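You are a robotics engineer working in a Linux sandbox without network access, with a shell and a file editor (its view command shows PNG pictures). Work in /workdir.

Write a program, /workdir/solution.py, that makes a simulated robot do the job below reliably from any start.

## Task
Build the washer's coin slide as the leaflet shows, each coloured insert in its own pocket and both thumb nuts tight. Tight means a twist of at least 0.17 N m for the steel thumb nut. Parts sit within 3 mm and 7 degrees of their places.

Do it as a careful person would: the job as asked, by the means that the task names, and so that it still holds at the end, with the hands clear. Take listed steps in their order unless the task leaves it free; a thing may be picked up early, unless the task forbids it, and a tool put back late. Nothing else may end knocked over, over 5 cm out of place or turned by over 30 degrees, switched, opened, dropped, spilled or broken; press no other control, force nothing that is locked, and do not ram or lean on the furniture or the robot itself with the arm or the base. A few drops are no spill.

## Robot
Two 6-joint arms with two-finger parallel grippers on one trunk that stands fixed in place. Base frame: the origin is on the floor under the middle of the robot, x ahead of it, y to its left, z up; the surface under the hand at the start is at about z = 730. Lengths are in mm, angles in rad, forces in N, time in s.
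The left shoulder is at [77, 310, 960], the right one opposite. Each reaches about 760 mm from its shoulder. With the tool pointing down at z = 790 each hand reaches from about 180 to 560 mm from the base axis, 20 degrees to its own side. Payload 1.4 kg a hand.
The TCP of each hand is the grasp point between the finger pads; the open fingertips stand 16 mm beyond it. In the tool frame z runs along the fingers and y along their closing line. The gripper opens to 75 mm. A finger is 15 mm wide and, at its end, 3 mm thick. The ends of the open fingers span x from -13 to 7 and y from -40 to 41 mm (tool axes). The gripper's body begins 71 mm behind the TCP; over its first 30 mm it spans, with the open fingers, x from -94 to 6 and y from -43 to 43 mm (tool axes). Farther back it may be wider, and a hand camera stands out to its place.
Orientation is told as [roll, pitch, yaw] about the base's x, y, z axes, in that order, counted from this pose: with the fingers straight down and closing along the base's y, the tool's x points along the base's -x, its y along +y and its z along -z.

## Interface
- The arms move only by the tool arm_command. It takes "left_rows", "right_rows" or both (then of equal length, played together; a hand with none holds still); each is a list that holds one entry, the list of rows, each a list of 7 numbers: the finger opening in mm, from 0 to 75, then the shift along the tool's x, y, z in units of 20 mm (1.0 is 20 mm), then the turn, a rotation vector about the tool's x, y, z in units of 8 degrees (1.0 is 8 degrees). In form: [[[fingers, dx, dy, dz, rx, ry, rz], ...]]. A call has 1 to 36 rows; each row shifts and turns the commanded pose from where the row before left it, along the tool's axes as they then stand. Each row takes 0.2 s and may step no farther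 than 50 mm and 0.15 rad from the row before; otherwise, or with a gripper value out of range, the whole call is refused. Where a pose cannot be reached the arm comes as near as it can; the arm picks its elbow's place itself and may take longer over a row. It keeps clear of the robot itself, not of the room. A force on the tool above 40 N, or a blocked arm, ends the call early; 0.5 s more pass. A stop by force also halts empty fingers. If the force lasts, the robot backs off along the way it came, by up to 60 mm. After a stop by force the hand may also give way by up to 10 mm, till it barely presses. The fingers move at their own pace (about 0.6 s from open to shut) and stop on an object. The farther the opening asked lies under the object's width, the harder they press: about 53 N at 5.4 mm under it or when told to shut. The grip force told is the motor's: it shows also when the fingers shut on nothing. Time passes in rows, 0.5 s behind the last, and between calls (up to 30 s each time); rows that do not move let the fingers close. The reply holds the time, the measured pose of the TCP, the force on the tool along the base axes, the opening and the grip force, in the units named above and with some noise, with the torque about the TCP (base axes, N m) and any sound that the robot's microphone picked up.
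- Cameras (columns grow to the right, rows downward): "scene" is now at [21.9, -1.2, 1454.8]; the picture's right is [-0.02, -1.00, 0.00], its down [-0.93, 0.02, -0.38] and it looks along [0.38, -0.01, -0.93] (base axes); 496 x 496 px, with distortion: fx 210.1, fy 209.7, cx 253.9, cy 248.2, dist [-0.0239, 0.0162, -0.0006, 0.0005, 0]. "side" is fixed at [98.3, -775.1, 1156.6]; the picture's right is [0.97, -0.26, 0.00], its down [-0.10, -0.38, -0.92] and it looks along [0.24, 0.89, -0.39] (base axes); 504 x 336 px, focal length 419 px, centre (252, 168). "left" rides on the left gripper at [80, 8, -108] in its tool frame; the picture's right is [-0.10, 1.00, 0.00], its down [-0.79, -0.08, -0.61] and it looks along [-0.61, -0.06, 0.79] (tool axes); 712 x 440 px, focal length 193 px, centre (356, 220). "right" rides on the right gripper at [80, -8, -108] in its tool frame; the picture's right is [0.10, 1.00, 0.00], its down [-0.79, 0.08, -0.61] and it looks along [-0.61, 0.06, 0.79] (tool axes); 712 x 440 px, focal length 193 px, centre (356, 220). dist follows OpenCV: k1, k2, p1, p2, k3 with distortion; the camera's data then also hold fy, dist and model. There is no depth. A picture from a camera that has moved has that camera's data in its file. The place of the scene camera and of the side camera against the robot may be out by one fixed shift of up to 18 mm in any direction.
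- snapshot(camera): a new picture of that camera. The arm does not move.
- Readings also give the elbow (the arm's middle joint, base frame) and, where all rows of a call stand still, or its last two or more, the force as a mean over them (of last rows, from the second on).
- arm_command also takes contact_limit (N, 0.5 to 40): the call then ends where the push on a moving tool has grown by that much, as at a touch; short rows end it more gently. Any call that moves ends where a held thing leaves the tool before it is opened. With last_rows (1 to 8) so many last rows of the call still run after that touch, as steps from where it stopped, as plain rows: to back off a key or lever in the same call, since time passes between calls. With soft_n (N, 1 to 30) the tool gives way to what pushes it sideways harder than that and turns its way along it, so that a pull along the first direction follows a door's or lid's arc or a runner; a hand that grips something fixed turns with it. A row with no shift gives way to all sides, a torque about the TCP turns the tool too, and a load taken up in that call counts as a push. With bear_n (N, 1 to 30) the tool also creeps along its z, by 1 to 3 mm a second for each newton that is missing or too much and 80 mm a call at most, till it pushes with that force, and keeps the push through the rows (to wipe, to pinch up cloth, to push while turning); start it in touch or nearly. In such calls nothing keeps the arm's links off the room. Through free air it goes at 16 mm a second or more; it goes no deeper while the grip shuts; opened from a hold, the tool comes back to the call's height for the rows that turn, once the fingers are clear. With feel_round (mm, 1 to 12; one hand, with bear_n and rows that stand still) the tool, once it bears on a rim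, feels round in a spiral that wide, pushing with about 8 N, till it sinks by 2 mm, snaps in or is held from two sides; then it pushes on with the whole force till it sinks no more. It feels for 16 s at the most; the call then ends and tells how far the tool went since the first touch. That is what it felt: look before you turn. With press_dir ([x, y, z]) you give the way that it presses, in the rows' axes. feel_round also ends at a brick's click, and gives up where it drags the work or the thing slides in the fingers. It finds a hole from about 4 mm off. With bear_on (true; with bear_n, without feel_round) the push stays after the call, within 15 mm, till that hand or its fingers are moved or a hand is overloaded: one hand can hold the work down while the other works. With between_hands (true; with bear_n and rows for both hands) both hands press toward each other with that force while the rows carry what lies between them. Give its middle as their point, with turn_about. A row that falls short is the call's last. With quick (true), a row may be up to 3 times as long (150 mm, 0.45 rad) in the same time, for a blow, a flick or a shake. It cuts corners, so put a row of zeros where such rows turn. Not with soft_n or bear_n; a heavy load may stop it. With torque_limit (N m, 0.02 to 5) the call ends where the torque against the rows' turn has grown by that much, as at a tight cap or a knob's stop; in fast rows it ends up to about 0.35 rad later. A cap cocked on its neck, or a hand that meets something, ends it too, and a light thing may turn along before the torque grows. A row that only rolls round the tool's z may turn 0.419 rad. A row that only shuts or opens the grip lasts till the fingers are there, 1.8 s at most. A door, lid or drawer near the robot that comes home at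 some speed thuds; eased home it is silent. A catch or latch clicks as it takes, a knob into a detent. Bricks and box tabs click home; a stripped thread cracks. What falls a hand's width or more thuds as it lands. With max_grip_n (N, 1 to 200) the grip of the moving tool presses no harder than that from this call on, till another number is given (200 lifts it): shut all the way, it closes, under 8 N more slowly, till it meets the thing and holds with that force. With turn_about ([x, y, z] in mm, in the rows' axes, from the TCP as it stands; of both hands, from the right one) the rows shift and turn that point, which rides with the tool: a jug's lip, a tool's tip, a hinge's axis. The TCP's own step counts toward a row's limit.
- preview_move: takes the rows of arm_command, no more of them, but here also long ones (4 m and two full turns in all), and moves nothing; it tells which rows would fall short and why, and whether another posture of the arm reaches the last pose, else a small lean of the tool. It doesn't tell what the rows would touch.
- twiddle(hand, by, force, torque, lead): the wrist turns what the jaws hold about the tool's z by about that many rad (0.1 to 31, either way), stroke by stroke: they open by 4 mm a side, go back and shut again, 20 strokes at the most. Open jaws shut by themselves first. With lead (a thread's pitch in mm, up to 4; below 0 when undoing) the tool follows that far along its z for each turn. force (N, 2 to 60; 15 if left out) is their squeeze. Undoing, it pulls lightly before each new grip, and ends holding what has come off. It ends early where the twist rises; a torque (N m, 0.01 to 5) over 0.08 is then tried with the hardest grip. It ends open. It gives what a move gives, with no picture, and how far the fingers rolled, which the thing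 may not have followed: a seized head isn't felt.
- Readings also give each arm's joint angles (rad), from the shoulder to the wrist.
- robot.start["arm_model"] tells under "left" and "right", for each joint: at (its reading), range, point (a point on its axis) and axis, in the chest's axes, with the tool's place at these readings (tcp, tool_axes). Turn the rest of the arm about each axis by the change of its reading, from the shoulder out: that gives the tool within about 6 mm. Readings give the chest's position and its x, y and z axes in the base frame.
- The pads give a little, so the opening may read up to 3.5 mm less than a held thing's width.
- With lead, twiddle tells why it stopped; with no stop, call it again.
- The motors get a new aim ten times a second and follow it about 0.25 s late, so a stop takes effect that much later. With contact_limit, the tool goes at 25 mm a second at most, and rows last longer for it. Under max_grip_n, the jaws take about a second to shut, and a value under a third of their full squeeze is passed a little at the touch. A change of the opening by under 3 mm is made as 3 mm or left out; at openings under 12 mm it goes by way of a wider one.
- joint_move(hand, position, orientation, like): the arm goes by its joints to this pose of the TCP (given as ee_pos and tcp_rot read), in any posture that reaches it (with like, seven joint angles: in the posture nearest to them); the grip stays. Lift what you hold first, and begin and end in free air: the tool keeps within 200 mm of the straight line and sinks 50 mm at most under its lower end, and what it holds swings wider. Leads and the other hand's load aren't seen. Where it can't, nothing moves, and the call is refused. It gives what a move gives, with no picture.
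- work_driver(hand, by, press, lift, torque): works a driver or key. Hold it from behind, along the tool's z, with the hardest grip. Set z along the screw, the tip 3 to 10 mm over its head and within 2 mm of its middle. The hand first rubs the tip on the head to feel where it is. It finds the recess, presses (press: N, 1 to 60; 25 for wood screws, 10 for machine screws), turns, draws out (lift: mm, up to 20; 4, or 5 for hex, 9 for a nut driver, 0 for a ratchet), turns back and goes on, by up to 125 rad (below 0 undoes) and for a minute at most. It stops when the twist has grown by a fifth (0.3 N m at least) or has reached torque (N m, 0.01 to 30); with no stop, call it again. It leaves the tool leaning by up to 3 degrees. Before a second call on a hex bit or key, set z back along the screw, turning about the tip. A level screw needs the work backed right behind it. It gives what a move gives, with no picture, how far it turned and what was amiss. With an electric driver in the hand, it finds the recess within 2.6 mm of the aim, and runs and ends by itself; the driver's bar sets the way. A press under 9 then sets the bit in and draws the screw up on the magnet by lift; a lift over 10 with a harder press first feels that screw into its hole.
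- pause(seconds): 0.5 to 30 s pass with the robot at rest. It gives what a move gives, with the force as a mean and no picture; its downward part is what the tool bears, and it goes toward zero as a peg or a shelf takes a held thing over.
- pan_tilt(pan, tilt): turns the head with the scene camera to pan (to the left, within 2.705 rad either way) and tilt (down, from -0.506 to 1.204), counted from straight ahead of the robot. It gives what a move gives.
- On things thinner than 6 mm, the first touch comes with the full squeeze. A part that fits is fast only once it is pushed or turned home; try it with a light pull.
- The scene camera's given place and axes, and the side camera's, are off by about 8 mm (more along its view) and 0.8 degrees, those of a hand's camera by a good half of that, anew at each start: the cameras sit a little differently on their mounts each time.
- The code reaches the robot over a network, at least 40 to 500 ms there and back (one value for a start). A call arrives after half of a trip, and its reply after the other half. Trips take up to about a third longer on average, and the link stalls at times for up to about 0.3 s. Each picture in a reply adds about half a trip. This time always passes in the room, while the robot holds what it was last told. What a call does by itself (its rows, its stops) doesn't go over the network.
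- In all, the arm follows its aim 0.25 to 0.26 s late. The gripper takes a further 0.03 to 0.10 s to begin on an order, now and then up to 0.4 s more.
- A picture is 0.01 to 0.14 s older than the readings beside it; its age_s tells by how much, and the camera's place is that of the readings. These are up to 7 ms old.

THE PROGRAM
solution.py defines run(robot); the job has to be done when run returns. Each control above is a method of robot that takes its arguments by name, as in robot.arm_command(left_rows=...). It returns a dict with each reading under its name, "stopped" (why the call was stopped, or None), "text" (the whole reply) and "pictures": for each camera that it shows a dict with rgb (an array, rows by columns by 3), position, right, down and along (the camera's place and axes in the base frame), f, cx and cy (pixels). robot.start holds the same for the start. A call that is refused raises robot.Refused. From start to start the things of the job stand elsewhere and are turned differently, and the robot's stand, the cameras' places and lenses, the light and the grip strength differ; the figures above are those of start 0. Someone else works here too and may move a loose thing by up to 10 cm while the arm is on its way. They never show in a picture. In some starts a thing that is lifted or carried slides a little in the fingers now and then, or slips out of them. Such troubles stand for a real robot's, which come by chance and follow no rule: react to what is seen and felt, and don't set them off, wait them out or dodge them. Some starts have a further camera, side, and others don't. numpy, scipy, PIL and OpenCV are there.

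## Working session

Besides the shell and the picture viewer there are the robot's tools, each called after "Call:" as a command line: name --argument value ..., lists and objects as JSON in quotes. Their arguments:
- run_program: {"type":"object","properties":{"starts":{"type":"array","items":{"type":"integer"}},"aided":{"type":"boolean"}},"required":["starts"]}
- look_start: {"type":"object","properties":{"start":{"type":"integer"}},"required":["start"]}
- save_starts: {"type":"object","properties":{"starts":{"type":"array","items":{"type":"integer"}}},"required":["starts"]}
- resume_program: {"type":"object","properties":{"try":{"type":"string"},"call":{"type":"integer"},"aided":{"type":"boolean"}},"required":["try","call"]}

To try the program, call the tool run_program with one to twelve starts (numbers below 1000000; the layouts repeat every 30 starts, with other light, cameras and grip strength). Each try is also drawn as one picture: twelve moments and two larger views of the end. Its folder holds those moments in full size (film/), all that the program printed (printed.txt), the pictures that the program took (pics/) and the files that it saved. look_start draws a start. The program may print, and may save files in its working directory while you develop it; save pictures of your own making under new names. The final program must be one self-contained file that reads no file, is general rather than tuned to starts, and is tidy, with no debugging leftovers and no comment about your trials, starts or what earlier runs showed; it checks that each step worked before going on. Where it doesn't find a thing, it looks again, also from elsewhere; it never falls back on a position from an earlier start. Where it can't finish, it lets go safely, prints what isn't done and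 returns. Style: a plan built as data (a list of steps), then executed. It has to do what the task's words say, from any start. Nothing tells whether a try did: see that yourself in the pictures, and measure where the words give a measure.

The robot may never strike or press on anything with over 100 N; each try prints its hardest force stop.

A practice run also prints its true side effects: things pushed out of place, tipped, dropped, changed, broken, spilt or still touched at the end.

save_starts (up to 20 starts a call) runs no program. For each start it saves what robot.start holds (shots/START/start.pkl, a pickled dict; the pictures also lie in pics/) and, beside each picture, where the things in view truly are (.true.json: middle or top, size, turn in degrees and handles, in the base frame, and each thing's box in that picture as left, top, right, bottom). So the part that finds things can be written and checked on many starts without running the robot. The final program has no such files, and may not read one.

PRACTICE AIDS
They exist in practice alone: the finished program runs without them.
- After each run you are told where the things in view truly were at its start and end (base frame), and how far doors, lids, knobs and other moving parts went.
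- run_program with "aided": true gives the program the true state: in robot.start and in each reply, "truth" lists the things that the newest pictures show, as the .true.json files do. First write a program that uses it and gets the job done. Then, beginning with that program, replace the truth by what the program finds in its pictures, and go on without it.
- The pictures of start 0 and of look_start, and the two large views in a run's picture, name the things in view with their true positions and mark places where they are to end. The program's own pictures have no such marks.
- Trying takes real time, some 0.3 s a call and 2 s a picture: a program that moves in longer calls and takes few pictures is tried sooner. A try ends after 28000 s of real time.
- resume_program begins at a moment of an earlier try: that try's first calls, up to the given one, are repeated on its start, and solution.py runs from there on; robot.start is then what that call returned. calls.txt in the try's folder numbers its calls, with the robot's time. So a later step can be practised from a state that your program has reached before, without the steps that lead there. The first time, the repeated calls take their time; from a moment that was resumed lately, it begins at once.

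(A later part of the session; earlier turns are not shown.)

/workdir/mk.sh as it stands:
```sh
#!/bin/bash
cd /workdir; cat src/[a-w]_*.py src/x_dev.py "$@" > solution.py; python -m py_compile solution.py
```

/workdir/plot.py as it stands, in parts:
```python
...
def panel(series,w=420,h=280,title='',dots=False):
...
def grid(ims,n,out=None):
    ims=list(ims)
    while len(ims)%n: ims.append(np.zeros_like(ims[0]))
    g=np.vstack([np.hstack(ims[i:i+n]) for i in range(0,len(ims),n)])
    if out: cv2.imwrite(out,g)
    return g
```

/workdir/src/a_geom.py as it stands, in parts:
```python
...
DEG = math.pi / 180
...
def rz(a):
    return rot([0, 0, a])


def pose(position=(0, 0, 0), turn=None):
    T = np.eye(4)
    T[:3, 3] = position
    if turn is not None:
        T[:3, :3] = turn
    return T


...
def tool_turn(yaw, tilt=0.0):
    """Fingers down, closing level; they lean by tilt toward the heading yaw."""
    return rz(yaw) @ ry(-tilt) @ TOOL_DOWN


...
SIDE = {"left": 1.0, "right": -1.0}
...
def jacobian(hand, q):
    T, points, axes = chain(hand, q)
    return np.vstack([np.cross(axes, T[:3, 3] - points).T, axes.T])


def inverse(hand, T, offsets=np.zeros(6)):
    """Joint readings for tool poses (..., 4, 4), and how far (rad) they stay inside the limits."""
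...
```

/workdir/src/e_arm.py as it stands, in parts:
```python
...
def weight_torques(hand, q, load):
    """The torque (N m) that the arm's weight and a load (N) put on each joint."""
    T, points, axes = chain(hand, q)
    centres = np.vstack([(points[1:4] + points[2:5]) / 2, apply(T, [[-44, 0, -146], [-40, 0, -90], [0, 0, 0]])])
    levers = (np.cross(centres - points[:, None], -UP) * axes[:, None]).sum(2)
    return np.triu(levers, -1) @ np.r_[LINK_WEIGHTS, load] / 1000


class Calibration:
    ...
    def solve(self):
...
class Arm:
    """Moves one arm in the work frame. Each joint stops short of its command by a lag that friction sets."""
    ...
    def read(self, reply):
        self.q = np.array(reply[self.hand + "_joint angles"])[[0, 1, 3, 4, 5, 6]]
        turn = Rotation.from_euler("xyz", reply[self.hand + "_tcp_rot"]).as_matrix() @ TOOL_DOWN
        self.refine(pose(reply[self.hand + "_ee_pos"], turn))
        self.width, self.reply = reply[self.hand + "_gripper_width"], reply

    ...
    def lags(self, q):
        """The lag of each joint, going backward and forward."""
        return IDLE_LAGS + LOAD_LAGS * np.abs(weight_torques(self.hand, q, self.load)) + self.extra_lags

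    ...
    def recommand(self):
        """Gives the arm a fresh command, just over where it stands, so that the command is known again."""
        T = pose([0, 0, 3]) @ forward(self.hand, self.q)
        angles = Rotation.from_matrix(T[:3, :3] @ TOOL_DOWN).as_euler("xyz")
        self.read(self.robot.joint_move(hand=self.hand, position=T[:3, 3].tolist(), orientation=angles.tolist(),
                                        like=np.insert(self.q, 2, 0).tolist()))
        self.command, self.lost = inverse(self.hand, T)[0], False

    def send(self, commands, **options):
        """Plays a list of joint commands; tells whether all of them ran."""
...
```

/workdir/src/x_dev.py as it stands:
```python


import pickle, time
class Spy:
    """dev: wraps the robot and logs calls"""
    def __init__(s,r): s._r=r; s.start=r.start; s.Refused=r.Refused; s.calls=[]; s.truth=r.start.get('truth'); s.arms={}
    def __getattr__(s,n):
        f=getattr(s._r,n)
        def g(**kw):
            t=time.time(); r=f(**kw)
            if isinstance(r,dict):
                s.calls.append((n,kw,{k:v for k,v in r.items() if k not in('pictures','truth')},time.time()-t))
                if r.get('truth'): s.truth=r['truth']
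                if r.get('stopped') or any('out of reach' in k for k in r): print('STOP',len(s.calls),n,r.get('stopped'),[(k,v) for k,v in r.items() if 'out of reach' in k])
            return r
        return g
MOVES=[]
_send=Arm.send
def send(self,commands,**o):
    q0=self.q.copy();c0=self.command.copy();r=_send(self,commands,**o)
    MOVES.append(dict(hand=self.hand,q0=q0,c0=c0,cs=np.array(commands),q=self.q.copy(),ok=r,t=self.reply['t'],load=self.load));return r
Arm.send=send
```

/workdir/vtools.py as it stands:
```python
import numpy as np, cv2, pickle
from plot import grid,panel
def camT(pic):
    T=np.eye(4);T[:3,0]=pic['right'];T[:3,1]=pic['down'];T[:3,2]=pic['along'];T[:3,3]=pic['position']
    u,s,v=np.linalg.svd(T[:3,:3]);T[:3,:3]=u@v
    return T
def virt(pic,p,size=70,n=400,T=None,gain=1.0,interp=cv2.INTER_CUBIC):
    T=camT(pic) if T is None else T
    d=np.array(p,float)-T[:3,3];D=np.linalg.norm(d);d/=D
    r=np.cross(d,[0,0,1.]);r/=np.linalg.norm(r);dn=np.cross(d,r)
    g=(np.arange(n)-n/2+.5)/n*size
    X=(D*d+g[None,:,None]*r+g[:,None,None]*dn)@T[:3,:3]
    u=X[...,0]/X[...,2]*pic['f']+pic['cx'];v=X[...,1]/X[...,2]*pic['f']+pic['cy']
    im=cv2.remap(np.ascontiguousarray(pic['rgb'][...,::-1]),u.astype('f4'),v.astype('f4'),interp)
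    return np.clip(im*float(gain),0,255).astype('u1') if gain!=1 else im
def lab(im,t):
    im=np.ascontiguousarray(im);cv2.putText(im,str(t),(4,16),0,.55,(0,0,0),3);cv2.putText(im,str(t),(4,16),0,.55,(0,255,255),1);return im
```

```bash
cd /workdir && cat > t7.py <<'E'
from lib import *
np.set_printoptions(precision=1)
A=[];N=[];S=[]
for r in sorted(glob.glob(sys.argv[1])):
    d=pickle.load(open(r+'/log.pkl','rb'))
    for h in SIDE:
        for e,tr,ok in d['fine',h]:
            f=lambda x:'%.1f,%.1f,%.1f'%(math.hypot(*x[:2]),x[2],np.linalg.norm(x[3:])/DEG)
            if len(sys.argv)>2: print(f(e[0]),'|',' '.join(f(x) for x in tr),'|',' '.join(f(x) for x in e[1:]))
            A.append([[math.hypot(*x[:2]),x[2],np.linalg.norm(x[3:])/DEG] for x in [e[0],tr[0],tr[-1]]+e[1:]]);N.append(len(tr))
A=np.array(A);print('rms',np.sqrt((A**2).mean(0)).T,'max',np.abs(A).max(0).T,N,sep='\n')
E
python t7.py 'runs/009*' v
```

```text
1.8,-1.9,0.5 | 1.9,-0.6,0.3 1.9,3.0,0.5 0.5,3.2,0.2 0.4,1.4,0.3 | 0.7,-0.8,0.2 1.2,0.9,0.2 2.0,-2.4,0.4 1.4,0.6,0.1
2.1,0.2,0.4 | 1.9,-1.0,0.2 2.4,2.4,0.8 0.3,1.4,0.6 | 0.9,0.6,0.3 0.5,1.4,0.2 1.4,1.5,0.5 0.4,1.8,0.3
2.2,-0.5,0.3 | 1.5,-0.9,0.2 0.9,0.9,0.5 1.3,0.3,0.6 0.5,-0.1,0.4 0.5,-0.3,0.4 0.5,-0.3,0.4 0.3,-0.3,0.4 | 1.4,2.2,0.4 0.5,-0.5,0.5 3.2,3.1,0.9 1.3,-1.1,0.5
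2.2,2.7,0.3 | 0.7,-0.3,0.2 0.7,1.8,0.4 0.7,1.4,0.4 0.7,1.1,0.4 0.4,1.1,0.1 | 0.6,-0.6,0.1 0.3,-0.6,0.1 1.2,-1.8,0.3 0.7,-1.7,0.2
3.0,-1.2,0.5 | 0.8,-0.7,0.1 5.3,6.7,1.3 2.3,1.5,0.7 1.0,2.0,0.2 1.4,1.7,0.2 0.2,-1.7,0.3 | 3.9,3.2,0.8 0.7,1.5,0.3 2.0,-0.6,0.2 0.9,-1.5,0.4
0.6,-1.5,0.4 | 0.7,0.3,0.2 0.7,0.2,0.2 5.2,6.8,1.2 3.5,4.7,0.9 3.6,-4.8,0.7 3.1,4.0,0.9 2.8,-4.0,0.5 | 1.8,-2.7,0.3 0.6,-2.3,0.3 2.3,3.1,0.5 1.8,2.4,0.3
2.0,-1.8,0.5 | 1.0,0.6,0.4 1.0,2.7,0.2 0.9,2.1,0.2 0.9,2.1,0.2 0.9,2.1,0.2 0.3,0.2,0.2 | 1.0,1.8,0.5 2.2,-3.1,0.5 1.6,-1.2,0.2 1.4,-1.7,0.3
1.3,-0.0,0.4 | 1.1,-1.3,0.6 0.2,0.6,0.4 | 0.7,-1.1,0.2 0.6,1.2,0.2 1.9,-0.4,0.3 0.2,0.1,0.1
3.7,0.7,0.3 | 3.1,-1.3,0.3 2.8,1.7,0.3 2.5,2.7,0.3 1.2,-1.0,0.3 1.0,-0.8,0.5 0.8,-0.3,0.5 0.5,-0.4,0.4 | 2.5,3.9,0.4 1.5,0.8,0.3 1.7,1.3,0.3 1.3,2.2,0.3
2.8,-1.5,0.3 | 1.8,0.9,0.4 2.3,1.6,0.8 0.6,3.2,0.4 0.6,3.1,0.3 0.6,3.1,0.3 0.7,3.1,0.3 1.7,3.3,0.4 | 2.4,1.2,0.5 0.4,1.3,0.2 1.9,-0.8,0.6 1.5,-1.7,0.3
4.0,2.8,0.9 | 3.1,-2.7,0.3 2.4,0.3,0.2 0.9,2.5,0.7 0.9,2.3,0.7 1.0,0.1,0.5 0.5,0.1,0.4 | 1.5,2.4,0.3 0.9,0.4,0.3 1.0,1.0,0.3 0.6,-0.7,0.1
2.9,-2.2,0.2 | 3.2,-2.3,0.5 2.3,0.5,0.4 1.1,2.9,0.5 0.9,2.3,0.8 0.6,-2.4,0.9 0.7,2.9,0.7 0.1,1.2,0.6 | 0.8,-2.7,0.3 1.0,-1.5,0.2 0.8,-0.7,0.2 0.1,2.5,0.2
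3.0,-3.2,0.4 | 2.4,3.0,0.8 1.8,6.2,0.8 0.5,1.9,0.2 | 3.5,4.1,0.7 1.2,-0.7,0.4 0.6,-0.9,0.3 1.3,-4.7,0.6
0.5,8.5,1.1 | 1.9,5.6,0.7 1.7,4.8,0.5 1.1,4.8,0.7 1.1,4.8,0.7 0.8,4.6,0.7 0.6,2.3,0.5 0.6,2.3,0.5 | 1.2,-0.6,0.4 1.5,1.2,0.4 2.2,-4.8,0.4 1.9,-4.2,0.4
1.9,-2.1,0.2 | 1.8,-3.6,0.7 0.6,0.9,0.5 0.8,0.5,0.7 3.2,7.2,1.1 2.1,1.5,0.4 1.4,-2.1,0.5 1.6,-1.1,0.6 | 0.3,1.5,0.2 1.8,-3.2,0.4 0.8,-0.1,0.1 1.2,-3.3,0.6
2.3,2.4,0.4 | 2.8,0.1,0.4 2.8,3.2,0.9 1.7,2.9,0.7 1.8,1.8,0.3 1.0,2.5,0.5 2.2,2.7,0.8 0.9,1.6,0.4 | 0.9,1.0,0.2 0.4,0.1,0.1 3.2,-4.3,0.5 1.7,-0.2,0.2
4.5,-0.3,0.6 | 1.2,-1.2,0.3 0.1,1.2,0.1 | 0.3,-0.2,0.1 0.5,0.3,0.1 2.0,-3.6,0.4 1.5,-5.0,0.5
5.2,2.7,1.2 | 6.2,-0.5,0.6 4.3,0.2,0.5 1.5,2.4,0.4 0.3,2.0,0.2 | 0.5,1.1,0.2 0.3,0.4,0.2 2.1,0.8,0.2 1.8,4.2,0.1
4.8,-1.7,0.6 | 0.2,-0.6,0.4 | 0.2,1.0,0.4 0.2,0.6,0.3 2.2,7.3,0.9 1.3,-1.2,0.4
2.3,-0.7,0.6 | 0.5,-4.9,0.2 0.4,-1.4,0.2 | 0.9,2.8,0.4 0.9,-1.8,0.2 1.2,0.8,0.4 1.3,1.5,0.4
0.3,0.3,0.4 | 1.4,-1.0,0.2 0.4,2.1,0.3 | 1.2,-1.2,0.3 1.7,-0.8,0.5 0.9,1.2,0.3 0.3,1.2,0.2
0.2,-2.1,0.1 | 0.9,-0.2,0.6 0.7,0.8,0.4 1.3,2.2,0.3 1.8,2.3,0.5 3.9,-3.5,0.9 0.9,-0.4,0.3 0.8,-0.3,0.3 | 2.1,-0.3,0.2 1.0,-0.8,0.3 0.7,2.1,0.4 1.5,1.2,0.5
3.7,0.3,0.6 | 2.9,-1.7,0.5 2.0,2.0,0.1 0.2,0.8,0.8 | 1.7,2.4,0.4 2.1,-2.7,0.5 1.3,-0.7,0.2 1.1,-0.1,0.3
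0.9,-1.7,0.6 | 1.1,-1.7,0.5 3.3,4.7,0.9 0.7,1.0,0.2 0.5,0.4,0.4 0.5,0.4,0.4 0.5,0.4,0.4 0.5,0.4,0.4 | 3.2,1.0,0.5 0.8,-1.5,0.2 1.5,2.0,0.4 0.4,0.4,0.2
rms
[[2.8 2.2 0.8 1.7 1.1 1.8 1.2]
 [2.5 2.1 1.6 2.  1.5 2.6 2.4]
 [0.6 0.4 0.4 0.4 0.3 0.4 0.4]]
max
[[5.2 6.2 2.8 3.9 2.2 3.2 1.9]
 [8.5 5.6 4.  4.1 3.2 7.3 5. ]
 [1.2 0.8 0.8 0.8 0.5 0.9 0.6]]
[4, 3, 7, 5, 6, 7, 6, 2, 7, 7, 6, 7, 3, 7, 7, 7, 2, 4, 1, 2, 2, 7, 3, 7]
```

```bash
cd /workdir && cat > t8.py <<'E'
from lib import *
M=[]
for r in sorted(glob.glob(sys.argv[1])):
    for m in pickle.load(open(r+'/log.pkl','rb'))['moves']: m['run']=r;M.append(m)
M=[m for m in M if np.abs(m['q']-m['q0']).max()<.15 and len(m['cs'])<=8];print(len(M))
ps=[[],[],[]]
for j in range(6):
    S=[[[[],[]] for _ in range(3)] for _ in range(3)]
    for m in M:
        dc=m['cs'][-1][j]-m['c0'][j];dq=m['q'][j]-m['q0'][j];l0=m['c0'][j]-m['q0'][j];l1=m['cs'][-1][j]-m['q'][j]
        k=2 if abs(dc)<1e-5 else int(dc*l0<0)
        if abs(dq)<.03:
            S[0][k][0].append(dq*1000);S[0][k][1].append(l1*1000)
            if k!=1 and abs(dc)<.02: S[1][k][0].append(dc*1000);S[1][k][1].append(dq*1000)
    for i in (0,1): ps[i].append(panel([s if s[0] else ([0],[0]) for s in S[i]],310,340,('J%d lag vs dq','J%d dq vs dc')[i]%j,True))
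grid(ps[0]+ps[1],6,'v/a.png')
E
python t8.py 'runs/009*'
```

```text
220
```

View /workdir/v/a.png

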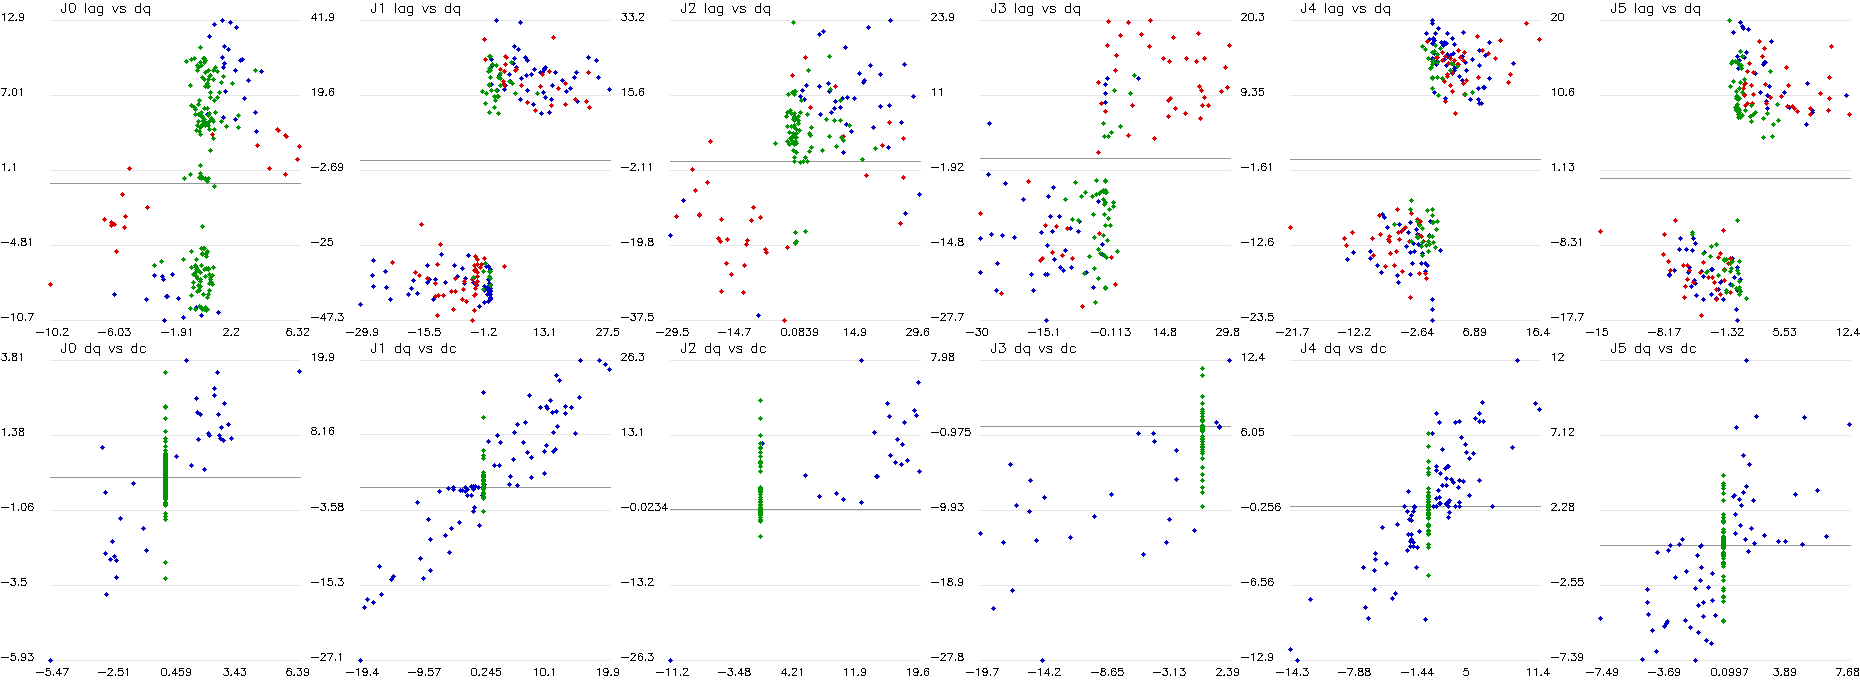

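```bash
cd /workdir && cat > t9.py <<'E'
from lib import *
ps=[[],[]];D=[]
for ri,r in enumerate(sorted(glob.glob(sys.argv[1]))):
    d=pickle.load(open(r+'/log.pkl','rb'));C={c[2]['t']:c[2] for c in d['calls'] if 't' in c[2]}
    for m in d['moves']:
        c=C[m['t']];h=m['hand'];J=jacobian(h,m['q']);F=c.get(h+'_mean force',c[h+'_wrist_force'])
        tau=J[:3].T@F/1000+J[3:].T@c[h+'_ft_torque'];D.append((ri*2+(h=='right'),tau,m['cs'][-1]-m['q'],weight_torques(h,m['q'],0),m['q']))
K=np.array([x[0] for x in D]);T,L,G,Q=(np.array([x[k] for x in D]) for k in (1,2,3,4))
for j in range(6):
    ps[0].append(panel([(L[K==k,j]*1000,T[K==k,j]) for k in range(8)],310,300,'J%d tau vs lag'%j,True))
    o=''
    for k in range(8):
        A=np.c_[L[K==k,j],G[K==k,j],np.ones((K==k).sum())];x=np.linalg.lstsq(A,T[K==k,j],rcond=None)[0];o+=' | %.0f %.3f %.2f s%.2f'%(*x,(A@x-T[K==k,j]).std())
    print(j,o)
grid(ps[0],6,'v/a.png')
E
python t9.py 'runs/009*'
```

```text
0  | -35 0.000 -0.03 s0.55 | -47 0.000 0.01 s0.41 | -21 0.000 0.17 s0.52 | -23 0.000 0.20 s0.46 | -53 0.000 -0.09 s0.48 | -28 0.000 0.12 s0.50 | -20 0.000 0.18 s0.49 | -39 0.000 0.02 s0.42
1  | -11 0.174 -1.88 s1.17 | -15 0.224 -2.34 s1.12 | -11 0.110 -1.13 s1.05 | -5 0.096 -1.12 s0.98 | -6 0.013 -0.21 s1.12 | -12 0.098 -1.19 s1.33 | -9 0.060 -0.68 s1.32 | -8 0.107 -1.16 s1.14
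2  | -100 -0.193 0.93 s1.10 | -80 0.537 -2.78 s1.37 | -75 -0.341 1.71 s1.43 | -93 -0.351 1.58 s1.23 | -110 -0.077 -0.05 s1.29 | -87 0.853 -4.04 s1.36 | -88 -1.043 4.83 s1.28 | -105 0.169 -0.95 s1.03
3  | 47 -0.617 0.06 s1.30 | 35 -0.182 0.35 s1.42 | 43 -0.599 0.14 s1.41 | 40 -1.149 -0.09 s1.43 | 51 -0.418 0.09 s1.43 | 35 -0.769 0.50 s1.41 | 43 -0.096 -0.06 s1.57 | 24 0.762 -0.35 s1.55
4  | -4 -0.257 0.01 s0.15 | -6 0.224 0.04 s0.12 | -4 -0.097 -0.05 s0.18 | -5 -0.004 -0.09 s0.16 | -3 -0.285 -0.02 s0.17 | -6 -0.128 -0.01 s0.18 | -1 0.088 -0.04 s0.16 | -4 -0.098 0.03 s0.17
5  | -9 428.854 -0.01 s0.21 | -6 656.533 -0.02 s0.12 | -2 185.784 0.02 s0.26 | -2 15.967 0.06 s0.22 | -7 335.354 0.01 s0.22 | -7 454.142 0.02 s0.17 | -5 -386.310 0.03 s0.23 | -8 219.257 0.05 s0.18
```

View /workdir/v/a.png

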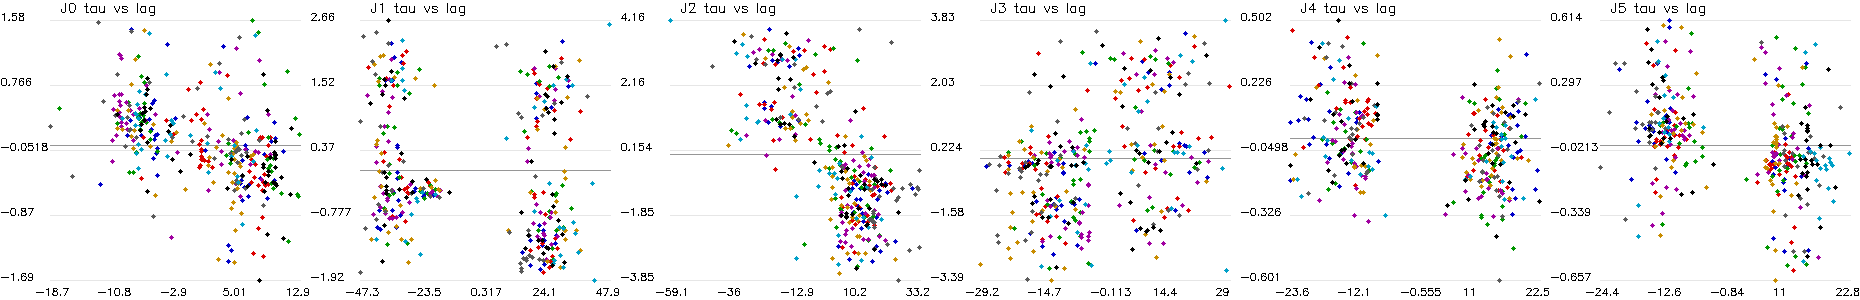

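```bash
cd /workdir && cat > t10.py <<'E'
from lib import *
D=[]
for ri,r in enumerate(sorted(glob.glob(sys.argv[1]))):
    d=pickle.load(open(r+'/log.pkl','rb'));C={c[2]['t']:c[2] for c in d['calls'] if 't' in c[2]}
    for m in d['moves']:
        c=C[m['t']];h=m['hand'];J=jacobian(h,m['q']);J[:3]/=1000;F=c.get(h+'_mean force',c[h+'_wrist_force'])
        D.append((J,np.r_[F,c[h+'_ft_torque']],m['cs'][-1]-m['q'],weight_torques(h,m['q'],0)))
J,W,L,G=(np.array([x[k] for x in D]) for k in range(4))
for sc in (1,.5,.3,.2,.1):
  for lam in (0,.01,.03,.06,.1,.2):
    S=np.r_[1,1,1,sc,sc,sc];Js=J*S[:,None];P=S[:,None]*np.linalg.solve(Js@Js.swapaxes(1,2)+lam**2*np.eye(6),Js)
    A=np.concatenate([P*L[:,None],P*G[:,None]],2)[...,[0,1,2,3,4,5,7,8,9,10]];o=[]
    for rows in (slice(0,3),slice(3,6)):
        x=np.linalg.lstsq(A[:,rows].reshape(-1,10),W[:,rows].ravel(),rcond=None)[0];o.append((x[:6].round(),(A[:,rows]@x-W[:,rows]).std(0)))
    if o[0][1].mean()<2.2: print(sc,lam,*o[0],*o[1])
print(W.std(0))
E
python t10.py 'runs/009*'
```

```text
1 0 [-36. -33. -14. -14.  -7.  -3.] [3.38 1.88 1.29] [ 0.  0.  0. -3. -5. -4.] [0.04 0.04 0.03]
1 0.01 [-36. -33. -14. -14.  -7.  -3.] [3.33 1.86 1.26] [ 0.  0.  0. -3. -5. -4.] [0.04 0.04 0.03]
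1 0.03 [-37. -38. -20. -14.  -8.  -3.] [3.15 1.79 1.08] [ 0.  0.  0. -3. -5. -4.] [0.04 0.04 0.03]
1 0.06 [-39. -47. -34. -12.  -9.  -4.] [3.04 1.72 0.94] [-0.  0.  0. -3. -5. -4.] [0.04 0.04 0.03]
1 0.1 [-43. -60. -58. -11.  -9.  -4.] [3.12 1.75 1.3 ] [-0.  0.  0. -4. -5. -5.] [0.04 0.04 0.03]
0.5 0 [-36. -33. -14. -14.  -7.  -3.] [3.38 1.88 1.29] [ 0.  0.  0. -3. -5. -4.] [0.04 0.04 0.03]
0.5 0.01 [-36. -34. -15. -14.  -7.  -3.] [3.33 1.86 1.25] [ 0.  0.  0. -3. -5. -4.] [0.04 0.04 0.03]
0.5 0.03 [-37. -39. -21. -14.  -9.  -3.] [3.13 1.78 1.05] [ 0.  0.  0. -3. -5. -4.] [0.04 0.04 0.03]
0.5 0.06 [-39. -49. -37. -13.  -9.  -4.] [3.04 1.71 0.97] [-0.  0.  0. -3. -5. -4.] [0.04 0.04 0.03]
0.5 0.1 [-43. -61. -64. -11.  -9.  -6.] [3.15 1.78 1.42] [-0.  0.  0. -4. -5. -5.] [0.04 0.04 0.03]
0.3 0 [-36. -33. -14. -14.  -7.  -3.] [3.38 1.88 1.29] [ 0.  0.  0. -3. -5. -4.] [0.04 0.04 0.03]
0.3 0.01 [-36. -34. -15. -14.  -8.  -3.] [3.31 1.85 1.24] [ 0.  0.  0. -3. -5. -4.] [0.04 0.04 0.03]
0.3 0.03 [-36. -40. -23. -14.  -9.  -4.] [3.1  1.76 1.  ] [ 0.  0.  0. -3. -5. -4.] [0.04 0.04 0.03]
0.3 0.06 [-38. -52. -42. -13.  -9.  -6.] [3.06 1.72 1.07] [ 0.  0.  0. -4. -5. -5.] [0.04 0.04 0.03]
0.2 0 [-36. -33. -14. -14.  -7.  -3.] [3.38 1.88 1.29] [ 0.  0.  0. -3. -5. -4.] [0.04 0.04 0.03]
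0.2 0.01 [-36. -34. -16. -14.  -8.  -3.] [3.28 1.84 1.21] [ 0.  0.  0. -3. -5. -4.] [0.04 0.04 0.03]
0.2 0.03 [-36. -43. -27. -15. -10.  -5.] [3.07 1.74 0.95] [ 0.  0.  0. -3. -5. -4.] [0.04 0.04 0.03]
0.2 0.06 [-39. -55. -52. -13.  -8.  -7.] [3.1  1.76 1.3 ] [ 0.  0.  0. -5. -5. -5.] [0.04 0.04 0.03]
0.1 0 [-36. -33. -14. -14.  -7.  -3.] [3.38 1.88 1.29] [ 0.  0.  0. -3. -5. -4.] [0.04 0.04 0.03]
0.1 0.01 [-36. -37. -19. -15.  -9.  -4.] [3.18 1.8  1.1 ] [ 0.  0.  0. -3. -5. -4.] [0.04 0.04 0.03]
0.1 0.03 [-37. -50. -43. -14.  -8.  -8.] [3.06 1.74 1.15] [ 0.  0.  0. -5. -5. -5.] [0.04 0.04 0.03]
[6.05 3.56 2.3  0.07 0.08 0.07]
```

```bash
cd /workdir && cat >> t10.py <<'E'
T=np.c_[np.einsum('nij,ni->nj',J[:,:3,:3],W[:,:3]),np.einsum('nij,ni->nj',J[:,3:,3:],W[:,3:])]
grid([panel([(L[:,j]*1000,T[:,j])],310,300,'J%d'%j,True) for j in range(6)],6,'v/a.png')
E
python t10.py 'runs/009*' >/dev/null
```

```text
(no output)
```

View /workdir/v/a.png

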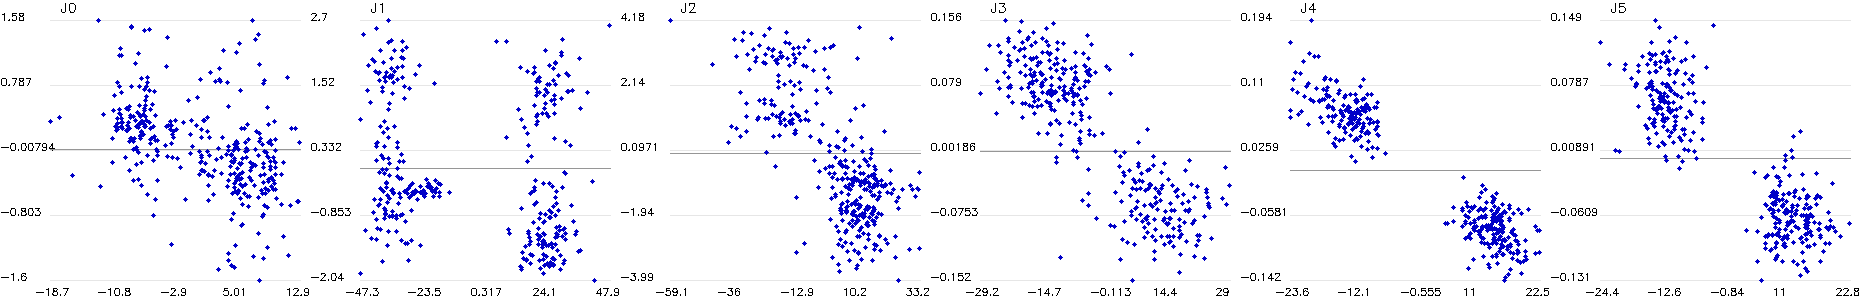

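```bash
cd /workdir && sed -i '/^for sc in/,$d' t10.py && cat >> t10.py <<'E'
for lam in (0,.01,.02,.03,.05,.08):
    Jv=J[:,:3];P=np.linalg.solve(Jv@Jv.swapaxes(1,2)+lam**2*np.eye(3),Jv)
    A=np.concatenate([P*L[:,None],P*G[:,None]],2)[...,[0,1,2,3,4,5,7,8,9,10]]
    x=np.linalg.lstsq(A.reshape(-1,10),W[:,:3].ravel(),rcond=None)[0];print(lam,x,(A@x-W[:,:3]).std(0))
E
python t10.py 'runs/009*'; python - <<'E'
import pickle,numpy as np
np.set_printoptions(precision=0,suppress=True,linewidth=200)
d=pickle.load(open('/workdir/runs/009_start1/log.pkl','rb'))
M=[m for m in d['moves'] if m['hand']=='right'][12:34]
for m in M: print(len(m['cs']),m['q'].round(1).tolist() if len(m['cs'])>9 else '','dc',(m['cs'][-1]-m['c0'])*1000,'dq',(m['q']-m['q0'])*1000,'lag',(m['cs'][-1]-m['q'])*1000,round(m['t']))
E
```

```text
0 [ -38.93  -48.68 -149.3   -21.97    3.57   -1.16   -0.01   -0.04    0.28    0.11] [3.96 2.4  2.01]
0.01 [ -38.97  -48.73 -149.48  -21.98    3.57   -1.18   -0.01   -0.04    0.28    0.11] [3.96 2.4  2.01]
0.02 [ -39.08  -48.87 -150.02  -22.02    3.57   -1.26   -0.01   -0.04    0.28    0.11] [3.96 2.4  2.01]
0.03 [ -39.27  -49.11 -150.92  -22.07    3.57   -1.4    -0.01   -0.04    0.28    0.11] [3.97 2.4  2.  ]
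0.05 [ -39.86  -49.85 -153.74  -22.23    3.58   -1.84   -0.01   -0.04    0.28    0.12] [3.98 2.41 1.99]
0.08 [ -41.16  -51.55 -160.35  -22.54    3.62   -2.98   -0.01   -0.04    0.29    0.13] [4.01 2.43 1.94]
28 [0.6, 0.6, 1.4, 0.5, 1.6, -0.0] dc [  652.  -609.   908.  -864.  -438. -1481.] dq [  646.  -542.   866.  -820.  -405. -1457.] lag [  8. -30.   9. -15. -13. -12.] 223
7  dc [   3.   94.   81. -121.   -2.    0.] dq [   2.   36.   82. -121.   -3.   -1.] lag [  9.  28.   8. -14. -12. -10.] 225
3  dc [ 0.  0.  0.  0. -3. 26.] dq [-0.  4. -0. -1. -7.  7.] lag [  9.  23.   8. -13.  -9.   9.] 227
3  dc [  0. -56.   0.   0.  25.   0.] dq [ 0. -3. -2.  3.  5.  1.] lag [  9. -29.  10. -16.  12.   8.] 228
3  dc [  0.  -3.   0.   0.   3. -23.] dq [ 0. -1.  1. -3.  0. -2.] lag [  9. -31.   9. -13.  15. -13.] 230
3  dc [ 0. -1.  0.  0.  3. -3.] dq [ 0.  0. -0.  1.  7. -2.] lag [  8. -32.  10. -14.  10. -14.] 232
3  dc [  0.  70.   7. -15.   0.   0.] dq [  0.  12.   2. -10.   0.  -0.] lag [  8.  26.  14. -19.  10. -14.] 233
4  dc [  0.  14.  21. -35.   0.   0.] dq [  1.  12.  22. -37.   1.   0.] lag [  7.  27.  13. -18.   9. -14.] 235
3  dc [  0. -70. -53.  62. -20.   0.] dq [  0. -12. -16.  22.  -2.  -2.] lag [  7. -31. -24.  22.  -9. -12.] 237
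5  dc [-16. -25. -38.  66.  -6.  24.] dq [ -6. -27. -40.  70.  -4.   1.] lag [ -3. -29. -22.  17. -10.  11.] 239
9  dc [  44.  195. -350.  307. -138. -288.] dq [  32.  141. -359.  309. -133. -264.] lag [  9.  24. -13.  15. -15. -14.] 242
8  dc [   2.   25.  135. -158.   -2.   -1.] dq [   3.   25.  100. -119.   -3.   -2.] lag [  8.  25.  22. -24. -14. -13.] 244
3  dc [ 0.  0.  0. 44. -1.  0.] dq [ 0.  2. 19.  3. -2. -4.] lag [  8.  22.   3.  18. -12.  -9.] 246
3  dc [  0. -65.   0. -57.   0.  24.] dq [  0.  -8.  -2. -30.   0.   6.] lag [  8. -35.   5.  -9. -13.   9.] 247
3  dc [ 0. -4.  0. 39.  0.  0.] dq [ 1. -1.  0. 10. -0.  4.] lag [  7. -38.   4.  19. -12.   5.] 249
3  dc [  0.  -2.   0.   2.  30. -23.] dq [-1. -1. -0.  8.  3. -8.] lag [  8. -38.   5.  14.  15. -10.] 251
3  dc [  0.   0. -32.   0.   1.  21.] dq [ 0. -4. -7.  2.  3.  2.] lag [  8. -35. -21.  12.  12.   9.] 252
4  dc [  0.  75.  52. -45. -26.   4.] dq [  0.  14.  22. -15.  -4.   3.] lag [  7.  27.   9. -18. -10.  11.] 254
4  dc [  0.  11.  14. -35.  -2.   0.] dq [  1.  17.   6. -33.   1.   3.] lag [  7.  21.  18. -19. -13.   8.] 256
4  dc [-13. -73. -48.  53.  -1. -25.] dq [ -5.  -8. -24.  25.  -5.  -8.] lag [ -1. -44.  -7.   9. -10. -10.] 258
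5  dc [  0. -24. -40.  62.  24.  22.] dq [ -1. -31. -29.  56.   2.   1.] lag [  0. -37. -18.  16.  12.  11.] 260
9  dc [   0.  212. -361.  208.  214.  406.] dq [  -0.  145. -354.  203.  213.  405.] lag [  1.  29. -24.  21.  14.  12.] 263
```

```bash
cd /workdir && ls runs/00[3-7]*/ | head -60; for r in runs/006_start0 runs/007_start0; do wc -l $r/calls.txt; head -c 600 $r/printed.txt; done
```

```text
runs/003_start2/:
pics

runs/004_start0/:
calls.txt
film
film.png
log.pkl
pics
printed.txt
solution.py

runs/005_start0/:
calls.txt
film
film.png
log.pkl
pics
printed.txt
solution.py

runs/005_start1/:
calls.txt
film
film.png
log.pkl
pics
printed.txt
solution.py

runs/005_start2/:
calls.txt
film
film.png
log.pkl
pics
printed.txt
solution.py

runs/005_start3/:
calls.txt
film
film.png
log.pkl
pics
printed.txt
solution.py

runs/006_start0/:
calls.txt
film
film.png
log.pkl
pics
printed.txt
solution.py

runs/007_start0/:
calls.txt
film
161 runs/006_start0/calls.txt
132 runs/007_start0/calls.txt
STOP ["row 10 (row 10: the arm would meet the robot's body; short by 4.0 mm and 0.122 rad)"]
STOP ["row 3 (row 3: the arm would meet the robot's body; short by 6.0 mm and 0.105 rad)"]
STOP ["row 2 (row 2: the arm would meet the robot's body; short by 11.0 mm and 0.052 rad)"]
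STOP ["row 2 (row 2: the arm would meet the robot's body; short by 14.0 mm and 0.105 rad)"]
```

```bash
cd /workdir && cat > exp_joint.py <<'E'

def run(robot):
    robot=Spy(robot);a=Arm(robot,'right');a.recommand();out={}
    q0=inverse('right',pose([470,-60,880],tool_turn(.4,.25)))[0]
    a.send([q0]*3);L=a.lags(q0);half=(L[1]-L[0])/2;mid=L.mean(0)
    def rec(k): out.setdefault(k,[]).append((a.command.copy(),a.q.copy(),a.reply['t']))
    for group in ([0,3],[1,4],[2,5]):
        e=np.zeros(6);e[group]=1
        for s in np.r_[np.linspace(0,2.4,17),np.linspace(2.4,-2.4,33)[1:],np.linspace(-2.4,2.4,33)[1:]]:
            a.send([q0+e*s*half]);rec(('ramp',group[0]))
        a.send([q0])
    for s in (1,-1,1):
        a.send([q0+s*(half+.02)]);rec('step')
        for k in range(4): a.read(robot.pause(seconds=.5*2**k));rec('step')
    rng=np.random.default_rng(0)
    for n,per,hi,lo in ((8,1,2.2,.6),(16,1,2.2,.6),(8,2,1.5,.5),(16,2,1.5,.5)):
        for k in range(7):
            q=q0+rng.normal(0,.008,6)
            a.send([q+(-1)**i*s*half for i,s in enumerate(np.linspace(hi,lo,n)) for _ in range(per)]+[q]);rec(('shake',n,per))
    out['calls']=robot.calls;out['half']=half;pickle.dump(out,open('log.pkl','wb'))
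E
./mk.sh exp_joint.py
```

```text
(no output)
```

Call:
run_program --starts '[6]'

```text
start 6: the program ran to its end; ended at 514 s after 298 calls; force stops 0; side effects: none; picture: runs/010_start6/film.png
truly, at the start (base frame, mm): coin carrier middle [402.0, -22.0, 765.0], turned -86.0 degrees; guide roller middle [639.0, 238.0, 749.0], turned -180.0 degrees; guide roller middle [667.0, -53.0, 749.0], turned -178.0 degrees; guide roller middle [465.0, 300.0, 749.0], turned 95.0 degrees; guide roller middle [620.0, 318.0, 749.0], turned 49.0 degrees; return spring middle [646.0, 153.0, 748.0], turned -77.0 degrees; return spring middle [577.0, 209.0, 748.0], turned 64.0 degrees; ratchet bar middle [469.0, -122.0, 750.0], turned 115.0 degrees; yellow coin insert middle [421.0, -228.0, 753.0], turned 9.0 degrees; black blank insert middle [537.0, -226.0, 753.0], turned -165.0 degrees; blue coin insert middle [651.0, -274.0, 753.0], turned 37.0 degrees; green coin insert middle [331.0, -228.0, 743.0], turned 121.0 degrees; black blank insert middle [490.0, -299.0, 753.0], turned -22.0 degrees; yellow coin insert middle [662.0, -140.0, 753.0], turned 4.0 degrees; chute cover middle [381.0, 174.0, 761.0], turned 43.0 degrees; price plate middle [454.0, -279.0, 761.0], turned -86.0 degrees
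truly, at the end (base frame, mm): coin carrier middle [402.0, -22.0, 765.0], turned -86.0 degrees; guide roller middle [639.0, 238.0, 749.0], turned -180.0 degrees; guide roller middle [667.0, -53.0, 749.0], turned -178.0 degrees; guide roller middle [465.0, 300.0, 749.0], turned 95.0 degrees; guide roller middle [620.0, 318.0, 749.0], turned 49.0 degrees; return spring middle [646.0, 153.0, 748.0], turned -77.0 degrees; return spring middle [577.0, 209.0, 748.0], turned 64.0 degrees; ratchet bar middle [469.0, -122.0, 750.0], turned 115.0 degrees; yellow coin insert middle [421.0, -228.0, 753.0], turned 9.0 degrees; black blank insert middle [537.0, -226.0, 753.0], turned -165.0 degrees; blue coin insert middle [651.0, -274.0, 753.0], turned 37.0 degrees; green coin insert middle [331.0, -228.0, 743.0], turned 121.0 degrees; black blank insert middle [490.0, -299.0, 753.0], turned -22.0 degrees; yellow coin insert middle [662.0, -140.0, 753.0], turned 4.0 degrees; chute cover middle [381.0, 174.0, 761.0], turned 43.0 degrees; price plate middle [454.0, -279.0, 761.0], turned -86.0 degrees
```

```bash
cd /workdir && cat > t11.py <<'E'
from lib import *
np.set_printoptions(precision=0)
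d=pickle.load(open(sorted(glob.glob('runs/*/log.pkl'))[-1],'rb'));ps=[None]*6
for g in range(3):
    C,Q=(np.array([x[k] for x in d['ramp',g]])*1000 for k in(0,1))
    for j in (g,g+3): ps[j]=panel([(C[:,j]-C[0,j],Q[:,j]-C[0,j])],500,380,'J%d q vs cmd'%j)
    print('others range',np.ptp(Q,axis=0))
grid(ps,3,'v/a.png')
for c,q,t in d['step']: print(t,(c-q)*1000)
np.set_printoptions(precision=1)
for k in d:
    if k[0]=='shake': L=np.array([c-q for c,q,t in d[k]])*1000;print(k,L.mean(0),L.std(0))
E
python t11.py
```

```text
others range [21.  6.  5. 61.  5.  6.]
others range [ 2. 88.  8. 13. 33.  1.]
others range [ 1. 11. 73.  6.  3. 42.]
291.5 [  6.  28. -21.  38.  19.  14.]
292.9 [  5.  28. -21.  33.  16.  13.]
294.8 [  5.  28. -21.  33.  16.  13.]
297.8 [  5.  28. -21.  33.  16.  13.]
302.8 [  5.  28. -21.  33.  16.  13.]
304.2 [ -1. -13. -40.   3. -18. -17.]
305.6 [ -1. -12. -41.   7. -14. -14.]
307.4 [ -1. -12. -41.   7. -14. -14.]
310.4 [ -1. -12. -41.   7. -14. -14.]
315.2 [ -1. -12. -41.   7. -14. -14.]
316.6 [  3.  28. -15.  34.  26.  25.]
318.0 [  2.  26. -16.  27.  16.  18.]
319.9 [  2.  26. -16.  27.  16.  18.]
322.8 [  2.  26. -16.  27.  16.  18.]
327.8 [  2.  26. -16.  27.  16.  18.]
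('shake', 8, 1) [ -2.    0.7 -18.2   9.1   0.8  -2.1] [2.7 3.4 3.6 4.5 1.8 2.7]
('shake', 16, 1) [ -1.5   3.9 -18.3   8.7   1.7  -1. ] [1.6 3.8 7.1 3.2 1.7 2.4]
('shake', 8, 2) [ -2.8   6.3 -26.7  13.8   1.7  -1.4] [ 1.4  4.7 10.2  3.4  2.   2.4]
('shake', 16, 2) [ -1.3   5.1 -29.2  13.8   1.6  -1.7] [2.3 1.9 9.5 2.9 1.5 2. ]
```

View /workdir/v/a.png

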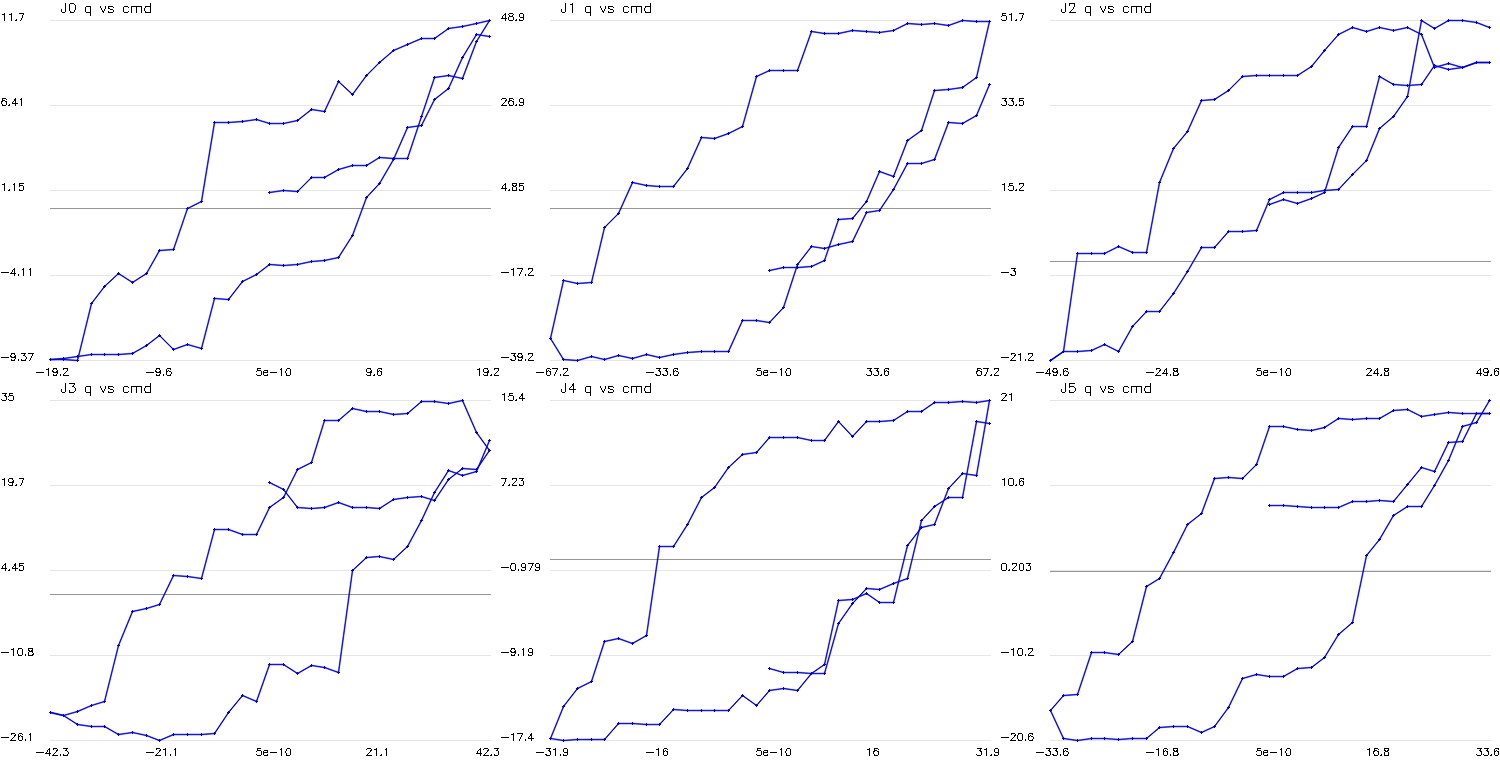

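```bash
cd /workdir && cat > t12.py <<'E'
from lib import *
d=pickle.load(open('runs/010_start6/log.pkl','rb'));C={c[2]['t']:c[2] for c in d['calls']};ps=[]
for g in range(3):
    R=d['ramp',g];L=np.array([c-q for c,q,t in R])*1000;F=np.array([C[t]['right_wrist_force'] for c,q,t in R]);M=np.array([C[t]['right_ft_torque'] for c,q,t in R])
    F=F@rz(R[0][1][0]);n=np.arange(len(L));A=np.c_[L,np.ones(len(L))];x=np.linalg.lstsq(A,F,rcond=None)[0];print(x.T,(A@x-F).std(0))
    ps+=[panel([(n,L[:,j]) for j in range(6)],600,300,'lags'),panel([(n,F[:,j]) for j in range(3)],600,300,'F radial,tang,z'),panel([(n,(F-A@x)[:,j]) for j in range(3)],600,300,'res')]
grid(ps,3,'v/a.png')
for c,q,t in d['step'][:10]: print(C[t]['right_wrist_force'],C[t].get('right_mean force'),C[t]['right_ft_torque'])
E
python t12.py; sed -n 5,8p runs/010_start6/calls.txt | cut -c1-300
```

```text
[[-0.43 -1.78 -3.58  0.11 -0.31  0.15  4.83]
 [-0.11 -0.04 -0.05  0.    0.16  0.08 -0.8 ]
 [-0.07 -0.72 -1.25 -0.    0.02  0.1   3.69]] [1.5  0.5  0.63]
[[ 1.01  0.   -0.82 -0.19 -0.27 -0.68 -4.02]
 [ 0.38 -0.01 -0.02 -0.06  0.02 -0.22  0.55]
 [ 0.16  0.07 -0.15 -0.   -0.03 -0.44 -3.39]] [2.3  0.54 0.76]
[[ -1.75  -0.52   0.19   1.24   1.1    0.04 -12.13]
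 [  0.42   0.07  -0.01  -0.13  -0.13   0.02   3.92]
 [ -0.23  -0.13   0.05   0.29   0.18   0.04  -5.12]] [2.67 0.49 0.87]
[1.4, 0.0, 1.7] None [0.06, -0.01, 0.09]
[1.1, -0.2, 1.4] [0.84, -0.8, 1.41] [0.11, -0.04, 0.08]
[0.8, -0.5, 1.5] [0.48, -0.59, 1.44] [0.11, -0.07, 0.1]
[0.6, -0.3, 1.2] [0.55, -0.65, 1.54] [0.11, -0.04, 0.06]
[1.5, -1.6, 1.6] [0.6, -0.8, 1.47] [0.11, -0.06, 0.1]
[-1.0, 0.8, -2.4] None [-0.1, 0.01, -0.11]
[3.4, 3.4, -1.5] [3.51, 2.53, -0.87] [-0.11, 0.02, -0.09]
[4.1, 2.1, -1.8] [3.43, 2.23, -0.84] [-0.1, 0.07, -0.07]
[3.3, 2.0, -0.9] [3.46, 2.57, -0.82] [-0.11, 0.08, -0.12]
[4.0, 1.7, -0.6] [3.54, 2.55, -0.96] [-0.08, 0.01, -0.1]
5 6.8 s arm_command
6 8.1 s arm_command
7 9.3 s arm_command
8 10.6 s arm_command
```

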